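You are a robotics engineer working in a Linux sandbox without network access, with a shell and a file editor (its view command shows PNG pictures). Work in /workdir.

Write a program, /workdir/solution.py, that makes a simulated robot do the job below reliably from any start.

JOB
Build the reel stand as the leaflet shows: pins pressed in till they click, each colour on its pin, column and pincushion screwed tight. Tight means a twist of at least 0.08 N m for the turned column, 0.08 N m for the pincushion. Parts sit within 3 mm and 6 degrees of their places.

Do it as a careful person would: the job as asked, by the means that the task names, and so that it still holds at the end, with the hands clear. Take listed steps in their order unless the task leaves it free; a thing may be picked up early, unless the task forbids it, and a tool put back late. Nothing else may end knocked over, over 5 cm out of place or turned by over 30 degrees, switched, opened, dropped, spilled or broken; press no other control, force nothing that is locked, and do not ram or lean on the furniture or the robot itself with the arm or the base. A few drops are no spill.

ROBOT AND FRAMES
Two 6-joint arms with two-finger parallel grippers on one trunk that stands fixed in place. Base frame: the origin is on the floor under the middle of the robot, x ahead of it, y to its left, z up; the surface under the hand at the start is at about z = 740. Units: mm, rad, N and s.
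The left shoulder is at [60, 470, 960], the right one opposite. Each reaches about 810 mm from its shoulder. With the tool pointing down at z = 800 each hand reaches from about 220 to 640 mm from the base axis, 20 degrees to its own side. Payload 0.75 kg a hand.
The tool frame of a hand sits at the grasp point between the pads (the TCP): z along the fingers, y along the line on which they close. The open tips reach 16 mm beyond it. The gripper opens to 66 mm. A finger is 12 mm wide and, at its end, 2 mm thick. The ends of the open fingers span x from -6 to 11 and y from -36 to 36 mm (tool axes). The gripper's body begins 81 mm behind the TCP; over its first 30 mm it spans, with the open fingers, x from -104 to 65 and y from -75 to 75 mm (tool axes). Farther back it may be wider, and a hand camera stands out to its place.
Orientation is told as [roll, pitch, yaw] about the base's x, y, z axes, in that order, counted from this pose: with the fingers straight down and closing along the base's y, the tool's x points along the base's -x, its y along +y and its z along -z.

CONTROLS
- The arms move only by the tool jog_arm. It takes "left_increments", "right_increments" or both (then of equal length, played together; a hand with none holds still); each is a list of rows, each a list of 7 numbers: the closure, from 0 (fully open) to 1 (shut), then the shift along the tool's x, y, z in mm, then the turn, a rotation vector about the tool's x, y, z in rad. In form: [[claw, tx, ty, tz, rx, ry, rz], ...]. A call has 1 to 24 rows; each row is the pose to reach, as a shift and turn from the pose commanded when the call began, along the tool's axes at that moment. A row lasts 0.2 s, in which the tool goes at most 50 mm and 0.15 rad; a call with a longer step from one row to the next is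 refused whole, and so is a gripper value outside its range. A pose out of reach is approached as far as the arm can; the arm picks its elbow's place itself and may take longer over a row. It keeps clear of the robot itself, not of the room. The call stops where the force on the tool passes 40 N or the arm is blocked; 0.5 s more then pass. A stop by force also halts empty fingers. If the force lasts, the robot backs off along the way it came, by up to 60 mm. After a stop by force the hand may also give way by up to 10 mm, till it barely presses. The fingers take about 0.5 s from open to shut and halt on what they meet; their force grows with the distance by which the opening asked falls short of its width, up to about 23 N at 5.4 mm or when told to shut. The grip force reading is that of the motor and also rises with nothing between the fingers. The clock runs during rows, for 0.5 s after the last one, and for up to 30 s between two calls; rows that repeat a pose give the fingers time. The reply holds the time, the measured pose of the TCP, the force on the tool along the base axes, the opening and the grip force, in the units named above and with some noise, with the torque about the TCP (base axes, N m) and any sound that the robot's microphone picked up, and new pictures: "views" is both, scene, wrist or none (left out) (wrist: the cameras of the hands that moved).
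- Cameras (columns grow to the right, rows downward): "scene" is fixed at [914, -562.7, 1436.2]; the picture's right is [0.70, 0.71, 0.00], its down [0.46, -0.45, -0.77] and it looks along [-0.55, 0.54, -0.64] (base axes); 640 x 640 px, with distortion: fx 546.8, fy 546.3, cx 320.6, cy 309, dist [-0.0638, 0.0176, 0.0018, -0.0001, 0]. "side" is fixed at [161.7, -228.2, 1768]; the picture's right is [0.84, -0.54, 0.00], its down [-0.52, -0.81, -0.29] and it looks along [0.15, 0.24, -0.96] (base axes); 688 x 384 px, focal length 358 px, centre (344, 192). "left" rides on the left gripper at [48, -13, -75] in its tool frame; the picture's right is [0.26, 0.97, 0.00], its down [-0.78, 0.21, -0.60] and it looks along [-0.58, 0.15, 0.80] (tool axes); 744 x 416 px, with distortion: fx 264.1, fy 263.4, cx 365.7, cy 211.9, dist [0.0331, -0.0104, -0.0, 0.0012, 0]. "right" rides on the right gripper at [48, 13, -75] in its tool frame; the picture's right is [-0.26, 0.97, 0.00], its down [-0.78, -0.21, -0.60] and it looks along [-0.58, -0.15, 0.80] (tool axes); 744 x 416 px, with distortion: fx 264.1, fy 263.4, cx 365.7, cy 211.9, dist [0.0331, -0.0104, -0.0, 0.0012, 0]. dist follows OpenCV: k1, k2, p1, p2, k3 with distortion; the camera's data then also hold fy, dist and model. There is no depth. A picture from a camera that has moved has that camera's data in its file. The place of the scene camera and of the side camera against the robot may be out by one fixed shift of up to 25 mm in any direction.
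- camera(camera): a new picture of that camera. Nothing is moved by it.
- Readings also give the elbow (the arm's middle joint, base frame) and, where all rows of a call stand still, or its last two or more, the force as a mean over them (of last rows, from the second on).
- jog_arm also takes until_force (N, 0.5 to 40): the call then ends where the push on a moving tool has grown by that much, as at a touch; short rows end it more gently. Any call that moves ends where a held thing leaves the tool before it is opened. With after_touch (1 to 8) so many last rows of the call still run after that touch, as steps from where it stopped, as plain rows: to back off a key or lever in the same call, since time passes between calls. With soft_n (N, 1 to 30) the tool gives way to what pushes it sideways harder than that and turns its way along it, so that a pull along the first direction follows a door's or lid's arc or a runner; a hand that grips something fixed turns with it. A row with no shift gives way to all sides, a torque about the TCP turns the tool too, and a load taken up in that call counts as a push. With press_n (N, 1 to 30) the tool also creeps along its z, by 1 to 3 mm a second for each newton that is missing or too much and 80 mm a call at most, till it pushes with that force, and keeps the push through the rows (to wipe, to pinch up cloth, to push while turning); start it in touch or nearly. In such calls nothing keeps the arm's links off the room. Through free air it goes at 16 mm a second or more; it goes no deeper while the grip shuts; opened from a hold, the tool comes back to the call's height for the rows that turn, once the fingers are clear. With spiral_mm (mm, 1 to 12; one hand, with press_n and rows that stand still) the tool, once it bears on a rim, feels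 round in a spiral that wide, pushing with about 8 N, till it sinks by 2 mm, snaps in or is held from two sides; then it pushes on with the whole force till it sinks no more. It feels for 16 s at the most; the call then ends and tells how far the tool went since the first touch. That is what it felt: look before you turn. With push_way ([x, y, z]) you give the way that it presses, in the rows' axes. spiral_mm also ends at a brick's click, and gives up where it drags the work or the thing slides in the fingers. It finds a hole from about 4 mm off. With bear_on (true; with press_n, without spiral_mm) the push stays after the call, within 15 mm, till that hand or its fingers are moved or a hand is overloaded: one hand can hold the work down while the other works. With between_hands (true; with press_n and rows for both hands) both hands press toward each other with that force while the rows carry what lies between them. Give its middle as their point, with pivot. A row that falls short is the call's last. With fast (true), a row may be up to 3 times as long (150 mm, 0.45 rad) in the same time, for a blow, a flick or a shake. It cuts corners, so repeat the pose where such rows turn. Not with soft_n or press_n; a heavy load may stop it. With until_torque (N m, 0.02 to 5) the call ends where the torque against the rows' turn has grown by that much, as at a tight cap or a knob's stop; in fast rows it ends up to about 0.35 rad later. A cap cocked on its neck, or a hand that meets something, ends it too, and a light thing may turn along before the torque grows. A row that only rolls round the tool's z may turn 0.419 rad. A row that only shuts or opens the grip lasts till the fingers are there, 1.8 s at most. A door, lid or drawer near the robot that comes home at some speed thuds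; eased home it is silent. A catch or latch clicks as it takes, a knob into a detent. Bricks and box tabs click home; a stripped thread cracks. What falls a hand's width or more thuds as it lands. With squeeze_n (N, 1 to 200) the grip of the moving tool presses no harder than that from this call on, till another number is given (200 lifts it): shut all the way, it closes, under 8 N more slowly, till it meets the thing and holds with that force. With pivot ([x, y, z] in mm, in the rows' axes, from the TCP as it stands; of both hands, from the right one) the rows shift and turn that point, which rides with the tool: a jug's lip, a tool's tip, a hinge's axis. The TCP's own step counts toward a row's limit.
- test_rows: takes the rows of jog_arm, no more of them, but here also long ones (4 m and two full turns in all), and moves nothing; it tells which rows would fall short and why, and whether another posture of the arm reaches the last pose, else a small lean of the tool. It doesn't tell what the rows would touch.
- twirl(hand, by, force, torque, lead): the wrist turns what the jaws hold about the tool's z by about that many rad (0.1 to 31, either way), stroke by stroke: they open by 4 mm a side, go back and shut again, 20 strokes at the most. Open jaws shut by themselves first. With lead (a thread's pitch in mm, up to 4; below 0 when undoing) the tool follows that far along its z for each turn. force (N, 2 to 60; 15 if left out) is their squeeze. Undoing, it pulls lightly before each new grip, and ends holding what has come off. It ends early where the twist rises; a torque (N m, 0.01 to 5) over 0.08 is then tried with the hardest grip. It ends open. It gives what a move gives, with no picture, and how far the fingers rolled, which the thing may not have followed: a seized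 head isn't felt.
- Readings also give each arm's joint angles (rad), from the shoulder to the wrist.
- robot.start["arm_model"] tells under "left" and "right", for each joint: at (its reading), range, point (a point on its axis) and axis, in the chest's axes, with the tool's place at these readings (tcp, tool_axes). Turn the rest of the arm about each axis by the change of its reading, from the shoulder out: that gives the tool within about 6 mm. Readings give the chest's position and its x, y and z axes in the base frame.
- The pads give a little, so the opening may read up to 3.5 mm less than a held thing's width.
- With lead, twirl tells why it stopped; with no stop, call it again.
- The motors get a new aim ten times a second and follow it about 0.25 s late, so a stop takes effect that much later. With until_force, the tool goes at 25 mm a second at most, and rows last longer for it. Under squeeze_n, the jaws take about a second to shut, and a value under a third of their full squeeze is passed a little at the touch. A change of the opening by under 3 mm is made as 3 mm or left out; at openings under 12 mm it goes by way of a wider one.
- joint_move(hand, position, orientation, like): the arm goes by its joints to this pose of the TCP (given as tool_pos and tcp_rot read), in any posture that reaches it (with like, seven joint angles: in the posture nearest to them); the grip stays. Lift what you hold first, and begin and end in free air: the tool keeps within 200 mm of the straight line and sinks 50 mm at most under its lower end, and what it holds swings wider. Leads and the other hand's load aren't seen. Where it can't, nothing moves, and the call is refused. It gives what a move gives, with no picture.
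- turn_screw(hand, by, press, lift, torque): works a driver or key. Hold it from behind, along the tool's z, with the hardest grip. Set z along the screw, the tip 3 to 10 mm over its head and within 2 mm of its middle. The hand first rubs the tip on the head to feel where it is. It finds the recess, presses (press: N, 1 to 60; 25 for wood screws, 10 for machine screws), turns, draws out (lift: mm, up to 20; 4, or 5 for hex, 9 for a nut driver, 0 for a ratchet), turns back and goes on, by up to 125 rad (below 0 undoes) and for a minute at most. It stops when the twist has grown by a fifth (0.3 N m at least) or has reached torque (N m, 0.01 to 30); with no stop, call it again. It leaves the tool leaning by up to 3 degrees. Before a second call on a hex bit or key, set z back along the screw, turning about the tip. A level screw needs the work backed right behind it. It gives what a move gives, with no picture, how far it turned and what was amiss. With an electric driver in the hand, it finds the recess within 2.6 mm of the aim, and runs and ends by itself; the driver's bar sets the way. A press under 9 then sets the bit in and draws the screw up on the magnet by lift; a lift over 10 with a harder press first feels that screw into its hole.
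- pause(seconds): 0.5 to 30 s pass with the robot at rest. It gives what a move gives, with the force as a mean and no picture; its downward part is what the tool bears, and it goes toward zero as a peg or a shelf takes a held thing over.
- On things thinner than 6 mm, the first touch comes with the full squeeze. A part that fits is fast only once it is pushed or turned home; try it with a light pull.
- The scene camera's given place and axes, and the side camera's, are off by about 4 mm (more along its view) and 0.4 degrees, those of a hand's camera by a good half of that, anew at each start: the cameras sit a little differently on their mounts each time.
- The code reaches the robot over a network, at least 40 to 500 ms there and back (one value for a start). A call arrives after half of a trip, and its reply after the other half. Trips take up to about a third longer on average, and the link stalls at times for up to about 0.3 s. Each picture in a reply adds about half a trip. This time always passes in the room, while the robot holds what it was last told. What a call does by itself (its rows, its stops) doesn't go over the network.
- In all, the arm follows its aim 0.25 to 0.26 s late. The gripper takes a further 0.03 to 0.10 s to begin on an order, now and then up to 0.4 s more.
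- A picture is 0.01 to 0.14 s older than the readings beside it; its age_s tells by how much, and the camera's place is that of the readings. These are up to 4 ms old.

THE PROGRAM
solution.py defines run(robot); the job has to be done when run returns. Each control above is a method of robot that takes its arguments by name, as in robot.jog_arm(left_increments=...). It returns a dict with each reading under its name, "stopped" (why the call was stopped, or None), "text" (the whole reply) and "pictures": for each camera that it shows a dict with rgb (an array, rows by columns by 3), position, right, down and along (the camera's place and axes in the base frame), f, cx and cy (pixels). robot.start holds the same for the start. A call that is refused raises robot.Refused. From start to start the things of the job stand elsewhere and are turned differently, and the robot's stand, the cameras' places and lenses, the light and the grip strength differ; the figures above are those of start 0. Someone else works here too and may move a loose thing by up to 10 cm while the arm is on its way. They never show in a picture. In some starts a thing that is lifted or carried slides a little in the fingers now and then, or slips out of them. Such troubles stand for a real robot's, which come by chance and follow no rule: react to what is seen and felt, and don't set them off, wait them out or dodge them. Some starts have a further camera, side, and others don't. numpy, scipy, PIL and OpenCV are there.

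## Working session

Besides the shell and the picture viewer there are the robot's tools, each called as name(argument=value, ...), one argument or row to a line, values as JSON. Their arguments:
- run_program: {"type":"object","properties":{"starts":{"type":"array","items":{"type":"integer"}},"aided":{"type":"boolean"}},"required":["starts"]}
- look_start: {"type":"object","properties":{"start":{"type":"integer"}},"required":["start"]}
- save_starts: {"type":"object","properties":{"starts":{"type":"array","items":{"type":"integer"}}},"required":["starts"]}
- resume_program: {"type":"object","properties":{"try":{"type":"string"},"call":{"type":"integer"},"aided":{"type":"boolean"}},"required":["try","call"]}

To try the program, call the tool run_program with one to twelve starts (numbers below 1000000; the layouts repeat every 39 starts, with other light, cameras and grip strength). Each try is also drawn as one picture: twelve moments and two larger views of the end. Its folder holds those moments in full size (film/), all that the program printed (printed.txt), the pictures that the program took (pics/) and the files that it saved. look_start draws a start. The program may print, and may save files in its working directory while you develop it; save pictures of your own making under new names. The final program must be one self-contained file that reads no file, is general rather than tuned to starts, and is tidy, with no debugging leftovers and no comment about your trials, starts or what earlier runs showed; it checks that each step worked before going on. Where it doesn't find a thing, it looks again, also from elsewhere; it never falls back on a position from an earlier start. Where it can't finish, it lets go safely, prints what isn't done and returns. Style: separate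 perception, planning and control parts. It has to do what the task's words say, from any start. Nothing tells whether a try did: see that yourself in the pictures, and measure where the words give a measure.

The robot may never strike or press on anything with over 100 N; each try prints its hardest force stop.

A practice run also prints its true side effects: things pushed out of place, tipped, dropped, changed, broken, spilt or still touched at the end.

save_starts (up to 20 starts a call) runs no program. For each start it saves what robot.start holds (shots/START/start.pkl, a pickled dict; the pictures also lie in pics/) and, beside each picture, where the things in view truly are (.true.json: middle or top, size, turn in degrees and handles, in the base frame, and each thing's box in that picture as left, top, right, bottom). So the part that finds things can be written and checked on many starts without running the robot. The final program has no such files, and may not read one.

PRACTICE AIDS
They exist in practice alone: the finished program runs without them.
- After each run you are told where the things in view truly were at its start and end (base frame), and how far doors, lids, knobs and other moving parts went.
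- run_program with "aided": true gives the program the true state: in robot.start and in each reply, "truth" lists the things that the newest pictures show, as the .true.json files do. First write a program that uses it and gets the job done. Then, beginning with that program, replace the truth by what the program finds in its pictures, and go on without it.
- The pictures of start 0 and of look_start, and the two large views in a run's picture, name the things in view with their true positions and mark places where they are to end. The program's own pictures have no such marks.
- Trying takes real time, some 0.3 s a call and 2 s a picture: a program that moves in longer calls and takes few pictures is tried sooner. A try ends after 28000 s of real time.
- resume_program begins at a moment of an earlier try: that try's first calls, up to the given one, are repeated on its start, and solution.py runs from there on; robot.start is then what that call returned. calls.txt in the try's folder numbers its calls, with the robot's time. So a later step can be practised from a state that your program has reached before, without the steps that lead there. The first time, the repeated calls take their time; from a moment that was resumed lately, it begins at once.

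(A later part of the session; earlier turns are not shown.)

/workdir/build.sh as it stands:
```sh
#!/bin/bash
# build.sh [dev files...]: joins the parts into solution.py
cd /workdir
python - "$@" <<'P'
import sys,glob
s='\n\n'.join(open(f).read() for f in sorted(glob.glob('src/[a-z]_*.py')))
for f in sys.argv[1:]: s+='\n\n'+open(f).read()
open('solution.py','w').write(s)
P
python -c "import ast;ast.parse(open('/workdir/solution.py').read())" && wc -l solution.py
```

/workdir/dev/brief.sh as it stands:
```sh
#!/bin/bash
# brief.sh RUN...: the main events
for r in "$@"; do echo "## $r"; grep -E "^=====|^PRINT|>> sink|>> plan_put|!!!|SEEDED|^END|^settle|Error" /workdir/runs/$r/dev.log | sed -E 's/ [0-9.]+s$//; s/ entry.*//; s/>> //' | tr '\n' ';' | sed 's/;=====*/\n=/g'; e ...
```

```bash
cd /workdir && sed -n 1,400p src/f_job.py
```

```text
# ====================================================================================== THE JOB

TRIES_AT_A_HOLE, TRIES_AT_A_STEP = 8, 8
TIGHT = .17                     # N m: the twist that is asked for, on top of the joints' own friction
SCREW_GRIP = 700.               # N mm: squeeze times width, so that the pads slip before a thread strips
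ANY_SQUEEZE = 200.
SLIP_PER_SQUEEZE = .67          # how hard a held pin can be pushed, for each newton of the grip
NOTCH = 2.5                     # the opening at which a pin's top does not pass between the fingertips
RUBS = (6, 2, 2), (6, 1.5, 3.5)     # N: down, ahead and across, to coax a pin into its hole


class Handler:
    """Finds, picks up and puts down the parts.

    places tells where those sit that are not simply loose, and done holds the names of the finished steps.
    """

    def __init__(self, robot):
        self.robot, self.scene = robot, Scene()
        self.places, self.brought, self.done = {}, set(), set()
        self.arms, self.busy, self.fixed_camera, self.pictures, self.eyes = [], None, None, [], []
        self.lay_out()

    def lay_out(self):
        """The pins' holders, and the places that the leaflet gives the pins and the other parts."""
        scene, base, tier = self.scene, self.scene.base, self.scene.tier
        self.holders = [Place(scene.board, shift(*at), HOLDER_TOP, 1.1) for at in HOLDERS]
        self.sockets = {colour: Place(base, shift(*socket_at(corner), PIN_SEAT), BOSS_TOP - PIN_SEAT, 1.,
                                      name=f'pin for the {colour} reel') for colour, corner in LARGE_REELS.items()}
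        rod, pin_top = scene.column.height - SHOULDER_OF_COLUMN, PIN_SEAT + scene.pins[0].height
        self.goals = {
            scene.column: Place(base, shift(z=COLUMN_SEAT), STUD_TOP - COLUMN_SEAT, 1.2, screwed=True),
            tier: Place(base, shift(z=TIER_SEAT), rod, 1.5),
            scene.thimble: Place(tier, shift(*peg_at(THIMBLE_CORNER), TIER_TOP + 1), WOODEN_PEG_TOP - TIER_TOP, 2.),
            scene.cushion: Place(base, shift(z=TIER_SEAT + HUB_TOP), rod - HUB_TOP, 1.5, screwed=True)}
        for colour, corner in LARGE_REELS.items():
            seat = shift(*socket_at(corner), BOSS_TOP)
            self.goals[scene.reels[colour]] = Place(base, seat, pin_top - BOSS_TOP, 1.5, slides=3.2, hover=7.)
        for colour, corner in SMALL_REELS.items():
            seat = shift(*peg_at(corner), TIER_TOP)
            self.goals[scene.reels[colour]] = Place(tier, seat, BRASS_PEG_TOP - TIER_TOP, 1.3, slides=7.5)

    # ----- keeping track

    def empty_holes(self):
        return [place for place in [*self.holders, *self.sockets.values()] if place not in self.places.values()]

    def note_in(self, part, place):
        self.places[part] = place
        if place.holder is not self.scene.board:
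            self.scene.holders[part] = place.holder

    def note_out(self, part):
        self.scene.holders.pop(part, None)
        self.done.discard(part.name)
        if part in self.places:
            self.done.discard(self.places.pop(part).name)

    def lose(self, part):
        part.hint, part.T = part.T, None
        self.note_out(part)

    def hear(self, sound, where):
        """A socket takes its pin with a snap and lets go of it with a pop."""
        socket = min(self.sockets.values(), key=lambda socket: norm(socket.T[:3, 3] - where))
        if sound == 'pop':
            self.done.discard(socket.name)
        else:
            self.done.add(socket.name)

    # ----- moving about

    def obstacles(self, *but):
        missing = [part for part in self.scene.parts if part.T is None and part.hint is not None]
        return np.vstack([surface(self.scene.known(*but))] + [carry(part.hint, part.skin) for part in missing])

    def travel(self, arm, q, opening=None, look=True):
        """Takes the arm to a posture, once the other one is out of the way."""
        if self.busy is not arm:
            self.park()
        self.busy = arm
        if not np.isfinite(q).all():
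            raise Trouble(f'the {arm.name} arm cannot reach there')
        load = arm.load and envelope(arm.load, arm.in_hand)
        corners = plan_path(arm, q, max(arm.opening, opening or 0), self.obstacles(arm.load), load)
        if opening is not None:
            arm.claw = 1 - opening / FULL_OPENING
        arm.travel(corners, look)

    def travel_to(self, arm, tool, opening=None):
        self.travel(arm, arm.calibration.joints(tool), opening)

    def park(self):
        if self.busy:
            self.travel(self.busy, self.busy.parked, look=False)
        self.busy = None

    # ----- finding the parts

    def overview(self):
        return Picture(self.robot.camera(camera='scene')['pictures']['scene'])

    def find_stand(self):
        """Finds the mat with the stand's base, measures the hand cameras' mounts and parks the arms."""
        picture = self.overview()
        board, quality = find_board(picture, self.scene.known())
        if quality < .25:
            raise Trouble('the mat is not to be made out')
        self.fixed_camera = picture.T
        self.arms = self.arms or [Arm(self.robot, name, board, self.hear) for name in ('left', 'right')]
        for arm in self.arms:
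            picture = Picture(self.robot.start['pictures'][arm.name])
            arm.calibration.mount, _ = measure_mount(picture, arm.calibration.mount, arm.opening)
            arm.set_posture(arm.parked)

    def view(self, target, distance, arms=None, avoid=()):
        """Takes a picture of the target with the hand that does it most easily."""
        plans = [(*plan_view(arm, np.array(target, float), distance, self.obstacles(), avoid), arm)
                 for arm in arms or self.arms]
        cost, q, arm = min(plans, key=lambda plan: plan[0] + .7 * (plan[2] is not self.busy))
        if np.isfinite(cost):
            self.travel(arm, q, FULL_OPENING)
            self.pictures.append(self.scene.see(arm)[0])

    def survey(self):
        """Looks all over the mat with the fixed camera and with both hands, from new places each time."""
        self.park()
        self.pictures = [self.overview()]
        self.pictures[0].T = self.fixed_camera
        self.pictures[0].balance(self.scene.known())
        for arm in self.arms:
            for x, y, distance in ((-40, 60, 290), (-130, 130, 250), (-130, 310, 250), (20, 260, 270)):
                self.view((x, -arm.side * y, 0), distance, [arm], self.eyes)
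        self.eyes = [picture.eye for picture in self.pictures]

    def seats(self, part):
        """The places made for a missing part that it may be in by now, or stuck on."""
        if part.slim or part not in self.brought:
            return self.empty_holes() if part.slim else []
        goal = self.goals[part]
        return [goal] + [goal.stuck_at(T) for T in askew(goal.T, goal.entry) if goal.slides]

    def find(self, part):
        """Searches the pictures at hand for a missing part: in the places made for it, then all over."""
        others, options = self.scene.known(part), []
        for seat in self.seats(part):
            part.T = seat.T
            options.append((agreement(part, self.pictures, others), seat))
        share, seat = max(options, key=lambda option: option[0], default=(0, None))
        if share > (.4 if part.slim else .27):
            part.T = seat.T
            self.note_in(part, seat)
        else:
            share, T = (search_pin if part.slim else search)(part, self.pictures, others)
            part.T, part.hint = T if share > .29 else None, T if share > .12 else part.hint

    def look_round(self, part):
        """Looks for a missing part from several sides of where it is suspected."""
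        spot, self.pictures = carry(part.hint, UP * part.height / 2) * (1, 1, .5), []
        for distance in (270, 220, 300):
            if part.T is None:
                self.view(spot, distance, avoid=[picture.eye for picture in self.pictures])
                if len(self.pictures) > 1:
                    self.find(part)

    def locate(self, part):
        """Makes sure that it is known where the part is."""
        if part.T is None and part.hint is not None:
            self.look_round(part)
        if part.T is None:
            self.survey()
            self.find(part)
        if part.T is None:
            raise Trouble(f'the {part.name} is nowhere to be seen')

    def find_parts(self):
        """Finds the leaflet's easel and as many parts as can be seen; the others are looked for in their turn."""
        self.survey()
        self.scene.easel.T = find_easel(self.pictures)
        for part in self.scene.parts:
            if part.T is None:
                self.find(part)
        for part in self.scene.parts:
            if part.T is None and part.hint is not None:
                self.look_round(part)

    def sight(self, arm, part, cov=None):
        """Measures a part in the hand's newest picture, which it gives. The part is lost if it is not
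        where it should be. A pin in a hole can only stand upright there."""
        if part.slim and part in self.places:
            picture, edges_agree = self.scene.see(arm)[0], False
            part.T = self.places[part].T
        else:
            picture, result = self.scene.see(arm, {part: part.cov + spread(.3, .005) if cov is None else cov})
            edges_agree = result.counts[part] < 8 or result.qualities[part] > .25
        share = None if edges_agree else support(picture, part, self.scene.known(part))
        if share is not None and share < .2:
            self.lose(part)
            raise Trouble(f'the {part.name} is not where it was')
        return picture

    # ----- picking up

    def reach_for(self, part, hop, tolerance):
        """Brings the hand up to the part and measures it; tells whether it lies as was planned for, with
        its turn within the tolerance."""
        self.travel_to(hop.arm, hop.pick @ shift(z=-BACK_OFF), opening_for(part))
        if part in self.places:
            self.sight(hop.arm, part, spread(.3, (.02, .02, .01)) if abs(part.T[2, 2]) > .99 else spread(1.5, .12))
            return True
        picture, others, expected = self.scene.see(hop.arm)[0], self.scene.known(part), part.T
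        spot = part.middle * (1, 1, 0)
        witnesses = clearest(self.pictures, part, spot, others) if part.shiny or part.slim else []
        share, part.T, cov = settle(part, picture, others, spot, witnesses)
        if share < (.12 if part.slim else .27):
            part.T = expected
            self.lose(part)
            raise Trouble(f'the {part.name} is not where it was')
        self.sight(hop.arm, part, cov)
        change = twist_between(hop.seen_at, nearest_equal(part, part.T, hop.seen_at))
        return norm(change[:3]) < 12 and norm(change[3:]) < tolerance

    @staticmethod
    def close_in(arm, tool_for, measure, tolerance=(1.5, 1., 1.5)):
        """Brings the open fingers round a part. tool_for() gives the pose for that as now believed, and
        measure() takes in a new picture."""
        for _ in range(4):
            tool = tool_for()
            if (np.abs(carry(inv(arm.tool) @ tool, PAD) - PAD) < tolerance).all():
                break
            arm.approach(tool, -14 * tool[:3, 2], look=True)
            measure()

    @staticmethod
    def grips(arm, part):
        return max(part.grip_width - 7, 2.5) < arm.opening < part.grip_width + 3

    def measure_grip(self, arm, part, reference):
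        """The pose in the hand of a part that the fingers have just centred between them."""
        if part.slim:
            self.scene.see(arm)
        held = inv(arm.tool) @ nearest_equal(part, part.T, reference)
        middle = carry(held, UP * part.grip_height) * (1, 0, 1)
        held = pose(aligned(held, unit(held[:3, 2] * (1, 0, 1)))[:3, :3], middle) @ shift(z=-part.grip_height)
        if part.slim:
            return held
        part.T, across = arm.tool @ held, unit(arm.tool[:3, 1] * (1, 1, 0))
        play = spread((.6, .4, .15), (.01, .008, .01), np.c_[np.cross(across, UP), across, UP])
        return inv(self.scene.see(arm, {part: play})[0].fingers.T) @ part.T

    def pick(self, part, hop):
        arm, grip, place = hop.arm, inv(hop.seen_at) @ hop.pick, self.places.get(part)
        self.close_in(arm, lambda: off_the_floor(nearest_equal(part, part.T, hop.seen_at) @ grip, opening_for(part)),
                      partial(self.sight, arm, part))
        arm.hold(0., look=True, squeeze_n=ANY_SQUEEZE)
        if not self.grips(arm, part):
            self.lose(part)
            raise Trouble(f'the fingers missed the {part.name}')
        self.note_out(part)
        arm.in_hand = self.measure_grip(arm, part, hop.seen_at)
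        arm.load, arm.wanted = part, arm.q
        arm.glide(shift(z=place.entry + 3 if place else 6) @ arm.tool, pace=4)
        arm.glide(shift(z=36) @ arm.wanted_tool, look=True)
        self.see_load(arm, touched=place is not None)

    # ----- putting down

    def see_load(self, arm, touched=False):
        """Takes in the hand's newest picture, and how the load now sits in the fingers."""
        if not self.grips(arm, arm.load):
            raise Trouble(f'the {arm.load.name} slipped out')
        picture, _ = self.scene.see(arm)
        if arm.load.slim:
            track_pin(picture, arm.load, touched)
        else:
            track_load(picture, self.scene.known(), arm.load, touched)
        arm.in_hand = inv(picture.fingers.T) @ arm.load.T

    @staticmethod
    def miss(arm, place):
        """How far the load's underside is from its seat."""
        return (arm.tool @ arm.in_hand)[:3, 3] - place.T[:3, 3]

    @staticmethod
    def tool_over(hold, place, offset):
        """The tool pose, turned as in the hold, that has the load's underside at this offset from its entry."""
        underside = (hold.tool @ hold.arm.in_hand)[:3, 3]
        return shift(*place.T[:3, 3] + UP * place.entry + offset - underside) @ hold.tool

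    def plan_put(self, arm, place):
        return Station(arm.load, place, [arm], self.obstacles(arm.load), .3, arm.in_hand).check().best()

    def line_up(self, hold, place, offset):
        """Brings the load to just over its place, aside by the offset."""
        for k in range(5):
            hold.arm.approach(self.tool_over(hold, place, offset + place.hover * UP), 13 * UP, look=k == 0)
            if k == 0:
                self.see_load(hold.arm)
            if norm((self.miss(hold.arm, place) - offset)[:2]) < .55 * place.capture ** .7 * max(1, k - 1):
                break

    def sink(self, arm, place):
        """Lowers the load till something bears it, or till it can slide down the rest of the way; gives
        how far from its seat it then is. A little rubbing stops only a pin, and only before it has entered."""
        while True:
            before = self.miss(arm, place)
            free_run = 4 < before[2] < place.entry - 4.5 and not place.screwed and arm.lag < 2
            step = np.clip(before[2] - 2.5, 3, 9) if free_run else 3
            if place.slides:
                step = np.clip(before[2] - place.entry + place.depth, 1.5, 3)
            borne = arm.lower(step, expected=before[2] < 1.5)
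            height = self.miss(arm, place)[2]
            rubs = arm.lag < 5.5 and height > place.inside and (height < place.entry - 2 or not arm.load.slim)
            if borne and not rubs or height < (place.inside if place.slides else -8):
                return np.r_[before[:2], height]

    def coax(self, hold, place, miss):
        """Rubs a pin's tip round on the rim of its hole. If it drops in, lets the hole set it upright and
        lowers it the rest of the way; gives how far from its seat it then is."""
        arm, to_pads = hold.arm, shift(z=hold.arm.load.grip_height)
        arm.wanted = arm.q
        for forces in RUBS:
            arm.rub(*forces)
            now = self.miss(arm, place)
            if now[2] < miss[2] - 1.2 and norm(now[:2]) < 7:
                arm.in_hand = aligned(arm.in_hand @ to_pads, hold.tool[2, :3]) @ inv(to_pads)
                arm.wanted = arm.q
                arm.glide(self.tool_over(hold, place, UP * (now[2] - 1 - place.entry)), pace=2.5)
                return self.sink(arm, place)
            if norm(now[:2]) > 3.5:
                break
        return miss

    def come_to(self, hold, place):
        self.travel_to(hold.arm, shift(z=place.depth + HEADROOM) @ hold.tool)
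        self.see_load(hold.arm)
        return hold

    def put(self, arm, place):
        """Brings the load to its place and feels it into it; gives how it is then held. If a pin sways
        on the way, the hand makes up for that where it can."""
        hold, groping, drift = self.plan_put(arm, place), Groping(place.capture), np.zeros(3)
        if not np.isfinite(hold.cost):
            raise Trouble(f'the {arm.load.name} cannot be put there as it is held')
        self.come_to(hold, place)
        if place is self.goals.get(arm.load):
            self.brought.add(arm.load)
        for _ in range(TRIES_AT_A_HOLE):
            offset, peg = groping.next, arm.load.slim and place.entry > 0
            self.line_up(hold, place, offset - drift)
            end = miss = self.sink(arm, place)
            if peg and place.inside < miss[2] < place.entry + 4:
                end = self.coax(hold, place, miss)
            if (-4 if peg else -np.inf) < end[2] < place.inside and norm((end - offset)[:2]) < 4.5:
                return hold
            groping.failed_at(miss)
            drift, arm.wanted = drift + .5 * np.clip(miss - offset, -2, 2) * (1, 1, 0), arm.q
            arm.glide(shift(z=place.entry + HEADROOM - self.miss(arm, place)[2]) @ arm.tool, look=True, pace=6)
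            self.see_load(arm, touched=True)
            if (hold.tool @ arm.in_hand)[:3, 2] @ place.T[:3, 2] < np.cos(.06):
                better = self.plan_put(arm, place)
                hold = self.come_to(better, place) if np.isfinite(better.cost) else hold
        raise Trouble(f'the {arm.load.name} does not go in')

    def hand_over(self, arm, place):
        """Notes that the load now belongs to its place, whatever the fingers do."""
        part, arm.load = arm.load, None
        part.T = arm.tool @ arm.in_hand
        if place.entry:
            part.T = nearest_equal(part, place.T, part.T)
            self.note_in(part, place)

    @staticmethod
    def withdraw(arm, part):
        """Lets go of the part and backs away from it."""
        arm.relax(opening_for(part))
        arm.glide(arm.wanted_tool @ shift(z=-BACK_OFF), look=True)

    def relays(self, part, also_lying):
        """The places where a part can wait for another grip."""
        holes = self.empty_holes() if part.slim else []
        return free_spots(part, self.scene.board, self.obstacles(part), also_lying) + holes

    def plan(self, part, goal):
        start = self.places.get(part, Place(self.scene.board, part.T))
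        relays = [place for place in self.relays(part, abs(part.T[2, 2]) < .5) if place is not goal]
        planner = partial(plan_hop, part, start, goal, relays, self.arms, self.obstacles(part))
        hop = planner(leeway=0.)
        return hop if np.isfinite(hop.cost) else planner(leeway=.2)

    def bring(self, part, goal):
        """Takes the part to the goal, by as many hops as it needs, and leaves the fingers shut on it."""
        for count in range(7):
            hop = self.plan(part, goal)
            if not np.isfinite(hop.cost):
                self.lose(part)
                raise Trouble(f'no grip brings the {part.name} to its place')
            if self.reach_for(part, hop, .25 + .05 * count):
                self.pick(part, hop)
                hold = self.put(hop.arm, hop.place)
```

```bash
cd /workdir && sed -n 401,900p src/f_job.py
```

```text
                self.hand_over(hop.arm, hop.place)
                if hop.place is goal:
                    return hold
                self.withdraw(hop.arm, part)
        raise Trouble(f'the {part.name} does not get to its place')

    def recover(self):
        """After trouble: gets the hand free and empty."""
        arm = self.busy
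        part = arm.load
        if part and not self.grips(arm, part):
            part.T, arm.load = arm.tool @ arm.in_hand, None
            self.lose(part)
        if not arm.load:
            arm.relax(min(arm.opening + 2 * FINGER_GAP, FULL_OPENING) if arm.claw > .9 else None)
            arm.retreat(-BACK_OFF * arm.tool[:3, 2])
            return
        arm.retreat(50 * UP)
        relays = sorted(self.relays(part, part.can_lie), key=lambda place: norm(place.T[:3, 3] - arm.tool[:3, 3]))
        for place in sorted(relays, key=lambda place: place.T[2, 2] < .5):
            if np.isfinite(self.plan_put(arm, place).cost):
                self.put(arm, place)
                self.hand_over(arm, place)
                self.withdraw(arm, part)
                return
        self.set_down()

    def set_down(self):
        """The last resort: lowers the load where it is till something bears it, and lets go."""
        arm = self.busy
        while not arm.lower(6):
            pass
        part, arm.load = arm.load, None
        part.T = arm.tool @ arm.in_hand
        self.lose(part)
        self.withdraw(arm, part)


class Builder(Handler):
    """Does the leaflet's steps and checks each of them."""
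    tier_tolerance = .03

    @property
    def retrying(self):
        return any(arm.troubled for arm in self.arms)

    def set_in(self, part, goal):
        """Puts a part in its place, lets go and looks whether it sits there."""
        self.locate(part)
        if self.places.get(part) is goal:
            return
        arm = self.bring(part, goal).arm
        if goal.slides:
            arm.hold(opening_for(part))
        self.withdraw(arm, part)
        picture, _ = self.scene.see(arm)
        if not part.slim and is_perched(picture, self.scene.known(), part, goal.entry):
            self.note_in(part, goal.stuck_at(part.T))
            raise Trouble(f'the {part.name} has not gone down')
        self.sight(arm, part, spread((.2, .2, .5), (.005, .005, .02)))

    def come_over(self, pin, covers, opening, sideways):
        """Brings a hand over a pin, or what sticks out of its covers, and looks at it. Gives the arm, and
        a function for its tool pose with the fingertips at a height over the upright pin's top."""
        socket = self.places[pin]
        hold = plan_press(carry(socket.T, UP * pin.height), self.arms, self.obstacles(pin, *covers), opening, sideways)

        def over(height):
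            return pose(hold.tool[:3, :3], carry(socket.T, UP * (pin.height + height))) @ shift(*-FINGERTIPS)

        self.travel_to(hold.arm, over(HEADROOM), opening)
        picture = self.scene.see(hold.arm)[0] if covers else self.sight(hold.arm, pin)
        if not covers and self.retrying:
            find_lean(picture, self.scene.known() + [picture.fingers], pin)
        return hold.arm, over

    def push_down(self, arm, socket, most):
        """Pushes harder and harder till the socket clicks; tells whether the hand kept its footing."""
        for force in np.arange(10, most, 3):
            if socket.name not in self.done and arm.lag > -3.5:
                arm.push(-UP * force)
        return arm.lag > -3.5

    def push_in_grip(self, pin, socket, covers):
        """Takes a pin near its top, sets it upright, and pushes it down as hard as the grip allows."""
        arm, over = self.come_over(pin, covers, opening_for(pin), sideways=False)
        lean, along = carry(pin.T - socket.T, UP * pin.height), np.cross(arm.tool[:3, 1], UP)
        pin.T = socket.T
        self.close_in(arm, partial(over, -3 if covers else -12), partial(self.scene.see, arm))
        arm.hold(0., squeeze_n=ANY_SQUEEZE)
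        if self.grips(arm, pin):
            arm.wanted = arm.calibration.joints(shift(*-.8 * along * (along @ lean)) @ arm.tool)
            self.push_down(arm, socket, SLIP_PER_SQUEEZE * arm.squeeze)
        elif not covers:
            self.lose(pin)
            raise Trouble(f'the fingers missed the {pin.name}')
        arm.relax(opening_for(pin))
        arm.glide(over(HEADROOM))

    def push_on_top(self, pin, socket, covers):
        """Presses a pin down with the fingertips; tells whether it bore the whole push without a click. They
        are parted a little and lean only sideways, so that the pin's top lodges between them."""
        arm, over = self.come_over(pin, covers, NOTCH, sideways=True)

        def gap():
            return (arm.tool - over(0))[:3, 3]

        for _ in range(6):
            arm.approach(over(4), 13 * UP)
            if norm(gap()[:2]) < 1:
                while not arm.lower(3, expected=gap()[2] < 2) and gap()[2] > -4:
                    pass
                if abs(gap() @ arm.tool[:3, 1]) < 1.8 and gap()[2] > -4:
                    break
        arm.wanted = arm.q
        bore_it = gap()[2] > -4 and self.push_down(arm, socket, 30) and socket.name not in self.done
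        arm.relax(opening_for(pin))
        arm.glide(over(HEADROOM))
        return bore_it

    def fit_pin(self, colour):
        """Sets a pin in the socket for this colour and presses it home, also anew under its reel."""
        socket, reel = self.sockets[colour], self.scene.reels[colour]
        for pin in self.scene.pins:
            self.locate(pin)
        if socket in self.empty_holes():
            spare = [pin for pin in self.scene.pins if self.places.get(pin) not in self.sockets.values()]
            self.set_in(min(spare, key=lambda pin: self.plan(pin, socket).cost), socket)
        pin, covers = next(pin for pin, place in self.places.items() if place is socket), [reel] * (reel in self.places)
        if socket.name not in self.done:
            self.push_in_grip(pin, socket, covers)
        firm = socket.name not in self.done and self.push_on_top(pin, socket, covers)
        if socket.name not in self.done and not (covers and firm and self.retrying):
            raise Trouble('the pin did not click')

    @staticmethod
    def stroke(arm, axis, arc):
        """Turns what the fingers hold clockwise, by arc or till it resists; gives how far that was."""
        start, arm.wanted, pieces = arm.tool, arm.q, int(arc / .8) + 1
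        for piece in range(pieces):
            angles = (piece + eased(9)) * arc / pieces
            arm.follow(arm.around(axis, start, -angles, -1 - THREAD_PITCH * angles / (2 * np.pi)))
            if arm.twist > TIGHT:
                break
        return angles[-1]

    def take_hold(self, part, screwed=False):
        """Brings a hand up to a part on the stand's axis, to turn it there; gives the hold and the grip."""
        now = Place(self.scene.base, inv(self.scene.base.T) @ part.T, screwed=screwed)
        hold = Station(part, now, self.arms, self.obstacles(part)).check().best()
        if not np.isfinite(hold.cost):
            raise Trouble(f'no hand can turn the {part.name}')
        self.travel_to(hold.arm, hold.tool @ shift(z=-BACK_OFF), opening_for(part))
        return hold, inv(now.T) @ hold.tool

    def grip_to_turn(self, arm, part, tool_for, measure):
        self.close_in(arm, tool_for, measure, (2.5, 2, 3))
        arm.hold(0., look=part.keyed, squeeze_n=SCREW_GRIP / part.grip_width)
        if not self.grips(arm, part):
            raise Trouble(f'the fingers missed the {part.name}')

    def screw_on(self, part, goal):
        """Sets a part on its thread and turns it, stroke by stroke, till it is down and tight."""
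        self.locate(part)
        if self.places.get(part) is not goal:
            hold = self.bring(part, goal)
            self.stroke(hold.arm, goal.T[:3, 3], hold.arc)
            part.T = shift(z=THREAD_LENGTH) @ goal.T
            self.withdraw(hold.arm, part)

        def note_height(change=0.):
            part.T = shift(z=np.clip((part.T - goal.T)[2, 3] + change, 0, THREAD_LENGTH + 1)) @ goal.T

        def measure(play=.4):
            self.sight(arm, part, spread((.1, .1, play), .002))
            note_height()

        note_height()
        (_, arm, _, arc), grip = self.take_hold(part, screwed=True)
        measure(1.)
        turned = tight = 0
        while tight < 2 and turned < 2 * np.pi * (THREAD_LENGTH + 1.5) / THREAD_PITCH:
            self.grip_to_turn(arm, part, lambda: part.T @ grip, measure)
            angle = self.stroke(arm, goal.T[:3, 3], arc)
            turned, resists = turned + angle, arm.twist > TIGHT
            note_height(0 if resists else -THREAD_PITCH * angle / (2 * np.pi))
            arm.relax(opening_for(part))
            angles = angle * (eased(int(angle / .11) + 4) - 1)
            arm.follow(arm.around(goal.T[:3, 3], part.T @ grip, angles, 0 * angles), look=True)
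            measure()
            tight = tight + 1 if resists and (part.T - goal.T)[2, 3] < 2 else 0
        self.withdraw(arm, part)
        if tight < 2:
            raise Trouble(f'the {part.name} does not get tight')

    def square_tier(self):
        """Turns the tier on the column till its pegs stand as the leaflet shows, making up for what the
        last turn fell short by. The more tries that takes, the more of the allowed error is put up with."""
        scene, tier, shortfall = self.scene, self.scene.tier, 0.
        for _ in range(4):
            if abs(scene.tier_turn) < self.tier_tolerance:
                return
            self.tier_tolerance = min(self.tier_tolerance + .005, .07)
            (_, arm, _, _), grip = self.take_hold(tier)
            scene.see(arm)
            self.grip_to_turn(arm, tier, lambda: tier.T @ grip, partial(scene.see, arm))
            scene.see(arm)
            start, arm.wanted, angles = arm.tool, arm.q, eased(7) * np.clip(-scene.tier_turn - shortfall, -.5, .5)
            arm.follow(arm.around(tier.T[:3, 3], start, angles, 0 * angles))
            scene.turn_tier(scene.tier_turn + twist_between(start, arm.tool)[5])
            self.withdraw(arm, tier)
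            scene.see(arm)
            shortfall = shortfall + .8 * scene.tier_turn if abs(scene.tier_turn) < .15 else 0.
        if abs(scene.tier_turn) > self.tier_tolerance:
            raise Trouble('the upper tier does not stay at its turn')

    def inspect(self, parts):
        """Looks at the stand from several sides, to see that these parts still sit in their places."""
        self.pictures = []
        for _ in range(3):
            self.view(np.mean([part.middle for part in parts], axis=0), 240,
                      avoid=[picture.eye for picture in self.pictures])
        for part in parts:
            shares = [support(picture, part, self.scene.known(part)) for picture in self.pictures]
            if np.mean([share for share in shares if share is not None] or [1]) < (.1 if part.shiny else .23):
                self.lose(part)
                raise Trouble(f'the {part.name} has left its place')

    def steps(self):
        """What there is to do, by name and in the leaflet's order; of like steps, the farthest come first."""
        scene, goals = self.scene, self.goals
        large, small = (sorted(plan, key=lambda colour: (-plan[colour][0], plan[colour][1]))
                        for plan in (LARGE_REELS, SMALL_REELS))
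        lower, upper = [scene.reels[colour] for colour in large], [scene.reels[c] for c in small] + [scene.thimble]

        def fitting(*parts):
            return {part.name: partial(self.screw_on if goals[part].screwed else self.set_in, part, goals[part])
                    for part in parts}

        return {'finding the stand': self.find_stand, 'finding the parts': self.find_parts,
                **{self.sockets[colour].name: partial(self.fit_pin, colour) for colour in large},
                **fitting(scene.column, *lower), 'check of the large reels': partial(self.inspect, lower),
                **fitting(scene.tier), 'turn of the bare tier': self.square_tier,
                **fitting(*upper), 'check of the loaded tier': partial(self.inspect, upper),
                'turn of the loaded tier': self.square_tier,
                **fitting(scene.cushion), 'check of the whole': partial(self.inspect, lower + upper)}

    def undone(self):
        return [name for name in self.steps() if name not in self.done]

    def attempt(self, name, step, troubled):
        """Does a step, after trouble with the hand freed first; tells whether it worked."""
        try:
            if troubled and self.busy:
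                self.recover()
            step()
        except (Trouble, ValueError) as trouble:
            print(f'{name}: {trouble}')
            if self.busy:
                self.busy.troubled.append(self.busy.q)
            return False
        self.done.add(name)
        for arm in self.arms:
            arm.troubled = []
        return True

    def build(self):
        """Always takes the first step that is not done, till none is left or one keeps failing. Then
        takes the hands away."""
        tries, worked = Counter(), True
        while self.undone() and tries[self.undone()[0]] < TRIES_AT_A_STEP:
            name = self.undone()[0]
            tries[name] += 1
            worked = self.attempt(name, self.steps()[name], not worked)
        for _ in range(3):
            worked = self.attempt('taking the hands away', self.park, not worked)
            if worked:
                return
        if self.busy.load:
            self.attempt('letting go', self.set_down, False)


def run(robot):
    builder = Builder(robot)
    builder.build()
    print('Not done: ' + ', '.join(builder.undone()) if builder.undone() else 'The reel stand is built.')
```

```bash
cd /workdir && ls runs | tail -14 && cat dev/tiny.sh && for s in 372 373; do echo == $s; cat runs/044_start$s/printed.txt | cut -c1-200 | head -30; wc -l runs/044_start$s/dev.log; done
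```

```text
043_start368
043_start369
044_start370
044_start371
044_start372
044_start373
044_start374
044_start375
044_start376
044_start377
044_start378
044_start379
044_start380
044_start381
#!/bin/bash
for r in "$@"; do dev/brief.sh $r | sed -E 's/plan_put cost ([0-9.]+) pitch (-?[0-9]+) arc [0-9]+/P\2/g; s/ cpu[0-9]+//; s/settle [a-z ]+ (-?[0-9.]+)/s\1/g; s/sink [a-z0-9 ]+ miss\[ *-?[0-9.]+ +-?[0-9.]+ +(-?[0-9]+)[.0-9]* *\]/\1/g; s/#[0-9]+ jog_arm !!! None //g; s/pin for the //; s/ reel//; s/PRINT.*/!/; s/ t[0-9]+//; s/=* finding the [a-z]*//; s/= check of the [a-z]*//; s/turn of the //; s/= taking.*//; s/;/ /g; s/s0\.[5-9][0-9] //g' | tr '\n' ' ' | tr -s ' ' | cut -c1-1200; echo; done
== 372
pin: it slipped out
pin: the fingers missed the pin 4
pin: the pin did not click
pin: the pin did not click
pin: the pin did not click
pin: the pin did not click
RESULT pin 0.35 False 5
364 runs/044_start372/dev.log
== 373
pin: it slipped out
pin: the pin did not click
pin: the pin did not click
pin: the pin did not click
pin: the pin did not click
pin: the pin did not click
RESULT pin 0.45 False 5
323 runs/044_start373/dev.log
```

```bash
cd /workdir && cat dev/drop.py; cut -c1-220 runs/044_start372/dev.log | head -90
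```

```text
TIME_CAP = 700
CASES = {370 + k: [('pin', w)] for k, w in enumerate((.15, .25, .35, .45, .55, .65, .2, .3))}
CASES.update({378: [('column', .2), ('red reel', .7)], 379: [('column', .4), ('green reel', .7)], 380: [('pincushion', .15), ('column', .1)], 381: [('upper tier', .15), ('yellow reel', .6)]})
DROP, LAST = [None], []
def let_slip(arm):
    part = arm.load; say(f'DROP {part.name} at {(arm.tool @ arm.in_hand)[:3, 3].round()}')
    claw = 1 - min(arm.opening + 7, 66) / 66
    arm.send([arm.aim] * 6, [claw] * 3 + [1.] * 3); DROP[0] = None
    raise Trouble('it slipped out')
_pick = Handler.pick
def pick(b, part, hop):
    _pick(b, part, hop)
    if DROP[0] == 0: let_slip(hop.arm)
Handler.pick = pick
_travel = Arm.travel
def travel(arm, corners, look=False):
    if not (DROP[0] and arm.load): return _travel(arm, corners, look)
    pts = [arm.q, *corners]; dense = np.vstack([np.linspace(p, q, 12) for p, q in zip(pts, pts[1:])])
    s = np.r_[0, np.cumsum([norm(arm.calibration.tool(a)[:3, 3] - arm.calibration.tool(c)[:3, 3]) for a, c in zip(dense, dense[1:])])]
    k = np.searchsorted(s, DROP[0] * s[-1]); s1 = s[k] + 50
    aims = [arm.aim_for(np.array([np.interp(x, s, j) for j in dense.T])) for x in np.linspace(0, min(s1, s[-1]), int(s1 / 25) + 1)[1:]]
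    say(f'DROP {arm.load.name} at {(arm.calibration.tool(dense[k]) @ arm.in_hand)[:3, 3].round()}'); DROP[0] = None; LAST[:] = [arm.load]
    arm.send(aims + aims[-1:] * 3, [1.] * (len(aims) - 1) + [1 - min(arm.opening + 7, 66) / 66] * 2 + [1.] * 2); arm.wanted = arm.q
    raise Trouble('it slipped out')
Arm.travel = travel
_plan = Handler.plan
def plan(b, part, goal):
    hop = _plan(b, part, goal)
    return hop._replace(cost=1e3) if part.slim and LAST and part is not LAST[0] and sys._getframe(1).f_code.co_name == '<lambda>' else hop
Handler.plan = plan
def tell(b, name):
    PROXY.camera(camera='scene')
    for t in PROXY.things:
        if name.split()[-1] in t['name'].split(): say('TRUTH', t['name'], (t['centre'] - PROXY.origin).round(), 'tilt', t['tilt'], 'yaw', round(t['yaw']))
def experiment(robot):
    b = Builder(robot); steps = b.steps(); worked = True
    for name in list(steps)[:2]: b.attempt(name, steps[name], False)
    for kind, when in CASES[START()]:
        DROP[0] = when; part = next((p for p in b.scene.parts if p.name == kind), None)
        def spare():
            b.locate(part)
            if DROP[0] is not None: return b.bring(part, b.goals[part])
            spots = free_spots(part, b.scene.board, b.obstacles(part), False)
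            spot = min(spots, key=lambda p: norm(p.T[:3, 3] - (-100, np.sign(part.T[1, 3]) * 200, 0)))
            b.withdraw(b.bring(part, spot).arm, part)
        step = steps['pin for the blue reel'] if kind == 'pin' else partial(b.set_in, part, Place(b.scene.base, shift(z=COLUMN_SEAT), STUD_TOP - COLUMN_SEAT, 1.2, screwed=True)) if kind == 'column' else spare
        for k in range(6):
            worked = b.attempt(kind, step, not worked)
            tell(b, kind)
            if worked: break
        say('RESULT', kind, when, worked, k); builtins.print('RESULT', kind, when, worked, k)
CHECKPOINT 0000 call 0
========== finding the stand t0 cpu1
CHECKPOINT 0003 call 3
========== finding the parts t5 cpu2
#5 t12 travel l err[-0.6  2.2 -1.8] F[-3  5  0] open65.9
#5 see l q0.87 n563 tool[ 4.5 -9.1  1.9] base[ 0.3 -0.5]
#6 t15 travel l err[ 0.7  0.3 -2. ] F[ 3 -5 -2] open65.9
#6 see l q0.90 n470 tool[ 0.7 -0.6  0.5] base[ 0.6 -0.4]
#7 t19 travel l err[ 0.2 -1.1 -0.8] F[ 2 -4 -1] open65.9
#7 see l q0.83 n250 tool[ 0.1  0.4 -1.1] base[ 0.7 -0.3]
#8 t22 travel l err[-1.8  0.2 -1.2] F[-2  3  0] open65.9
#8 see l q0.92 n331 tool[-0.2  0.6 -0.1] base[ 0.4 -0.6]
#9 t27 travel l err[ 0.3 -0.2 -0.2] F[ 4 -1  1] open65.9
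#10 t30 travel r err[ 1.7 -0.8  1. ] F[ 1 -1  2] open65.9
#10 see r q0.92 n669 tool[ 3.9 -4.7 -0.5] base[0.5 0. ]
#11 t36 travel r err[1.  0.9 0.6] F[ 0 -1  0] open65.9
#11 see r q0.92 n249 tool[ 0.2 -0.8  0.6] base[ 0.4 -0.2]
#12 t41 travel r err[-0.1  0.5 -1.6] F[-4 -1  2] open65.9
#12 see r q1.00 n46 tool[-0.4 -0.1  0. ] base[ 0.4 -0.2]
#13 t46 travel r err[ 0.4  0.9 -0.9] F[ 4  1 -1] open65.9
#13 see r q0.94 n187 tool[-0.6 -0.2 -0.3] base[0.5 0.1]
>> find pin 1 [ 50.   315.    27.92] err[ 0.   0.  -0.1] tilt 0/0 yaw 0/-90 0.1s
>> find pin 2 [ 50.   205.    27.92] err[ 0.   0.  -0.1] tilt 0/0 yaw 0/-90 0.1s
>> find pin 3 [ 50.   260.    27.92] err[ 0.   0.  -0.1] tilt 0/0 yaw 0/-90 0.0s
>> find pin 4 [ 50.   150.    27.92] err[ 0.   0.  -0.1] tilt 0/0 yaw 0/-90 0.0s
search upper tier 0.56
>> find upper tier [  42.29 -229.97   18.96] err[ 0.3  0.  -0. ] tilt 0/0 yaw -14/-104 2.1s
search pincushion 0.46
>> find pincushion [-125.75   93.13   20.  ] err[0.3 0.1 0. ] tilt 0/0 yaw 0/136 2.0s
search column 0.51
>> find column [  55.04 -139.64   40.31] err[  0.    0.4 -20.7] tilt 0/0 yaw -0/-90 3.1s
search red reel 0.54
>> find red reel [  4.15 199.02  20.84] err[ 0.2  0.  -0.2] tilt 0/0 yaw -0/92 3.2s
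search yellow reel 0.40
>> find yellow reel [-223.38  291.34   18.3 ] err[-0.4  0.3  0.3] tilt 11/12 yaw 0/105 2.9s
search green reel 0.56
>> find green reel [-162.56  218.8    20.93] err[ 0.4 -0.2 -0.1] tilt 0/0 yaw -0/154 3.1s
search blue reel 0.49
>> find blue reel [-90.95 197.02  20.98] err[ 0.1  0.  -0. ] tilt 0/0 yaw -0/96 3.2s
search pink reel 0.54
>> find pink reel [ -92.79 -340.04   13.9 ] err[ 0.2 -0.  -0.1] tilt 0/0 yaw 0/-70 3.1s
search purple reel 0.47
>> find purple reel [-139.77 -255.94   14.  ] err[ 0.2  0.1 -0. ] tilt 0/0 yaw -0/-74 3.2s
search orange reel 0.59
>> find orange reel [ -84.72 -147.99   13.88] err[ 0.3  0.  -0.1] tilt 0/0 yaw -0/-52 3.0s
search thimble 0.59
>> find thimble [-147.48 -152.96   11.24] err[0.5 0.  0.2] tilt 0/0 yaw 0/2 3.2s
CHECKPOINT 0013 call 13
========== pin t46 cpu37
>> plan pin 1 cost 5.6 left pitch 35 to [-44.25  45.36  16.09] 2.0s
>> plan pin 2 cost 3.0 right pitch 25 to [ 45.2  -45.19  16.09] 1.0s
>> plan pin 3 cost 4.0 right pitch 40 to [ 45.2  -45.19  16.09] 1.1s
>> plan pin 4 cost 2.3 right pitch 15 to [ 45.2  -45.19  16.09] 1.2s
>> plan pin 4 cost 2.3 right pitch 15 to [ 45.2  -45.19  16.09] 1.1s
#14 t81 travel r err[-0.4 -2.4 -2.2] F[-3 -3  0] open19.9
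#14 see r q0.88 n161 tool[-0.8  0.9  0.4] base[-0.5 -0.5]
support pin 4 0.8
#15 t84 approach r err[-1.3 -1.6 -1.7] F[-4 -4  0] open19.9
#15 see r q0.80 n150 tool[-0.5  0.1 -0.3] base[-0.3 -0.3]
support pin 4 0.8
#16 t87 approach r err[-1.   0.4 -0.4] F[-4 -3  2] open19.9
#16 see r q0.79 n147 tool[ 0.  -0.1 -0.1] base[-0.5 -0.7]
support pin 4 0.8
#17 t90 approach r err[-0.5  0.6 -0.8] F[-5 -4  2] open19.9
#17 see r q0.80 n147 tool[-0.1 -0.   0.1] base[-0.6 -0.7]
support pin 4 0.8
#18 see r q0.86 n143 tool[ 0.1 -0.1 -0.1] base[-0.6 -0.7]
#19 t94 pick r err[-0.4 -0.3 -1.5] F[ 0  0 -2] open4.7
#20 t97 pick r err[-1.2 -0.6 -1.3] F[ 1  0 -2] open4.7
#20 see r q0.97 n148 tool[ 0.5 -0.2 -0. ] base[-0.6 -0.7] | held err[-0.4 -0.  -0.4] tilt 0/0 yaw -0/-90
track_pin touched True d[0. 0. 0.] 0.0 err[-0.4 -0.  -0.4] tilt 0/0 yaw -0/-90
>> plan_put cost 0.1 pitch 15 arc 0 0.0s
DROP pin 4 at [66. 63. 58.]
PRINT pin: it slipped out
Traceback (most recent call last):
  File "solution.py", line 2410, in attempt
    step()
    ~~~~^^
  File "solution.py", line 2282, in fit_pin
    self.set_in(min(spare, key=lambda pin: self.plan(pin, socket).cost), socket)
    ~~~~~~~~~~~^^^^^^^^^^^^^^^^^^^^^^^^^^^^^^^^^^^^^^^^^^^^^^^^^^^^^^^^^^^^^^^^^
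  File "solution.py", line 2206, in set_in
    arm = self.bring(part, goal).arm
          ~~~~~~~~~~^^^^^^^^^^^^
  File "solution.py", line 2154, in bring
    hold = self.put(hop.arm, hop.place)
  File "solution.py", line 2099, in put
    self.come_to(hold, place)
    ~~~~~~~~~~~~^^^^^^^^^^^^^
  File "solution.py", line 2089, in come_to
```

```bash
cd /workdir && for s in 372 373; do echo "=== $s"; grep -E "TRUTH pin |TRUTH|PRINT|>> plan|find pin|search|settle|DROP" runs/044_start$s/dev.log | tail -n +28 | cut -c1-170 | head -60; done
```

```text
=== 372
TRUTH reel pin [ 50. 205.  28.] tilt 0 yaw -90
TRUTH reel pin [61. 17. 19.] tilt 90 yaw 174
search pin 4 0.44
>> find pin 4 [59.96 17.42 18.  ] err[-1.   0.4 -1. ] tilt 90/90 yaw 86/174 1.4s
>> plan pin 1 cost 5.6 left pitch 30 to [ 50. 150.   0.] 1.5s
>> plan pin 2 cost 3.0 right pitch 25 to [ 45.04 -45.26  16.08] 1.1s
>> plan pin 3 cost 4.0 right pitch 40 to [ 45.04 -45.26  16.08] 1.1s
>> plan pin 4 cost 10.2 right pitch -10 to [-140.  -128.5    3. ] 5.7s
>> plan pin 4 cost 10.2 right pitch -10 to [-140.  -128.5    3. ] 5.8s
settle pin 4 0.15
>> plan pin 4 cost 8.4 right pitch 5 to [-195.15  170.15    3.  ] 2.4s
settle pin 4 0.25
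>> plan pin 4 cost 10.4 right pitch 8 to [-195.15  170.15    3.  ] 2.2s
settle pin 4 0.24
>> plan pin 4 cost 10.0 right pitch 9 to [-195.15  170.15    3.  ] 2.8s
settle pin 4 0.31
PRINT pin: the fingers missed the pin 4
TRUTH reel pin [ 50. 315.  28.] tilt 0 yaw -90
TRUTH reel pin [ 50. 260.  28.] tilt 0 yaw -90
TRUTH reel pin [ 50. 205.  28.] tilt 0 yaw -90
TRUTH reel pin [59. 17. 19.] tilt 90 yaw 179
search pin 4 0.45
>> find pin 4 [62.   17.42 18.  ] err[ 3.   0.4 -1. ] tilt 90/90 yaw 90/179 1.3s
>> plan pin 1 cost 5.6 left pitch 30 to [ 50. 150.   0.] 1.3s
>> plan pin 2 cost 3.0 right pitch 25 to [ 45.02 -45.26  16.01] 1.0s
>> plan pin 3 cost 4.0 right pitch 40 to [ 45.02 -45.26  16.01] 1.2s
>> plan pin 4 cost 7.7 right pitch -29 to [ 45.02 -45.26  16.01] 1.1s
>> plan pin 4 cost 7.7 right pitch -29 to [ 45.02 -45.26  16.01] 1.0s
settle pin 4 0.20
>> plan pin 4 cost 8.5 right pitch 10 to [-195.15  170.15    3.  ] 2.4s
settle pin 4 0.24
>> plan pin 4 cost 8.1 right pitch -32 to [ 44.71 -44.88  15.99] 1.0s
settle pin 4 0.21
>> plan_put cost 1.4 pitch 55 arc 0 0.0s
PRINT pin: the pin did not click
TRUTH reel pin [ 50. 315.  28.] tilt 0 yaw -90
TRUTH reel pin [ 50. 260.  28.] tilt 0 yaw -90
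TRUTH reel pin [ 50. 205.  28.] tilt 0 yaw -90
TRUTH reel pin [ 48. -46.  44.] tilt 172 yaw 21
PRINT pin: the pin did not click
TRUTH reel pin [ 50. 315.  28.] tilt 0 yaw -90
TRUTH reel pin [ 50. 260.  28.] tilt 0 yaw -90
TRUTH reel pin [ 50. 205.  28.] tilt 0 yaw -90
TRUTH reel pin [ 46. -44.  45.] tilt 175 yaw 21
PRINT pin: the pin did not click
TRUTH reel pin [ 50. 315.  28.] tilt 0 yaw -90
TRUTH reel pin [ 50. 260.  28.] tilt 0 yaw -90
TRUTH reel pin [ 50. 205.  28.] tilt 0 yaw -90
TRUTH reel pin [ 47. -43.  44.] tilt 174 yaw 20
PRINT pin: the pin did not click
TRUTH reel pin [ 50. 315.  28.] tilt 0 yaw -90
TRUTH reel pin [ 50. 260.  28.] tilt 0 yaw -90
TRUTH reel pin [ 50. 205.  28.] tilt 0 yaw -90
TRUTH reel pin [ 44. -46.  44.] tilt 180 yaw 21
=== 373
TRUTH reel pin [ 50. 205.  28.] tilt 0 yaw -90
TRUTH reel pin [62. -1. 19.] tilt 90 yaw -1
search pin 1 0.44
>> find pin 1 [62.   -2.58 18.  ] err[ 0.  -1.6 -1. ] tilt 90/90 yaw 90/-1 1.3s
>> plan pin 1 cost 7.9 left pitch 48 to [ 45.   -45.1   16.13] 0.6s
>> plan pin 2 cost 3.9 left pitch 40 to [ 45.   -45.1   16.13] 0.6s
>> plan pin 3 cost 3.9 left pitch 40 to [ 45.   -45.1   16.13] 0.7s
>> plan pin 4 cost 3.9 left pitch 35 to [ 45.   -45.1   16.13] 0.7s
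>> plan pin 1 cost 7.9 left pitch 48 to [ 45.   -45.1   16.13] 0.6s
settle pin 1 0.39
>> plan_put cost 2.6 pitch -41 arc 0 0.0s
PRINT pin: the pin did not click
TRUTH reel pin [ 50. 315.  28.] tilt 0 yaw -90
TRUTH reel pin [ 50. 260.  28.] tilt 0 yaw -90
TRUTH reel pin [ 50. 205.  28.] tilt 0 yaw -90
TRUTH reel pin [ 45. -45.  44.] tilt 180 yaw -61
PRINT pin: the pin did not click
TRUTH reel pin [ 50. 315.  28.] tilt 0 yaw -90
TRUTH reel pin [ 50. 260.  28.] tilt 0 yaw -90
TRUTH reel pin [ 50. 205.  28.] tilt 0 yaw -90
TRUTH reel pin [ 45. -47.  45.] tilt 175 yaw -61
PRINT pin: the pin did not click
TRUTH reel pin [ 50. 315.  28.] tilt 0 yaw -90
TRUTH reel pin [ 50. 260.  28.] tilt 0 yaw -90
TRUTH reel pin [ 50. 205.  28.] tilt 0 yaw -90
TRUTH reel pin [ 43. -47.  44.] tilt 173 yaw -59
PRINT pin: the pin did not click
TRUTH reel pin [ 50. 315.  28.] tilt 0 yaw -90
TRUTH reel pin [ 50. 260.  28.] tilt 0 yaw -90
TRUTH reel pin [ 50. 205.  28.] tilt 0 yaw -90
TRUTH reel pin [ 41. -47.  44.] tilt 172 yaw -53
PRINT pin: the pin did not click
TRUTH reel pin [ 50. 315.  28.] tilt 0 yaw -90
TRUTH reel pin [ 50. 260.  28.] tilt 0 yaw -90
TRUTH reel pin [ 50. 205.  28.] tilt 0 yaw -90
TRUTH reel pin [ 42. -48.  44.] tilt 172 yaw -40
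```

```bash
cd /workdir && ./build.sh && mkdir -p dev/src_045 && cp src/*.py dev/src_045/ && cp solution.py dev/solution_045.py && grep -nE "truth|open\(|pickle|dev\b" solution.py; md5sum solution.py
```

```text
2440 solution.py
f0ae58b1c3d50bd89a2bc65a3b5fcf60  solution.py
```

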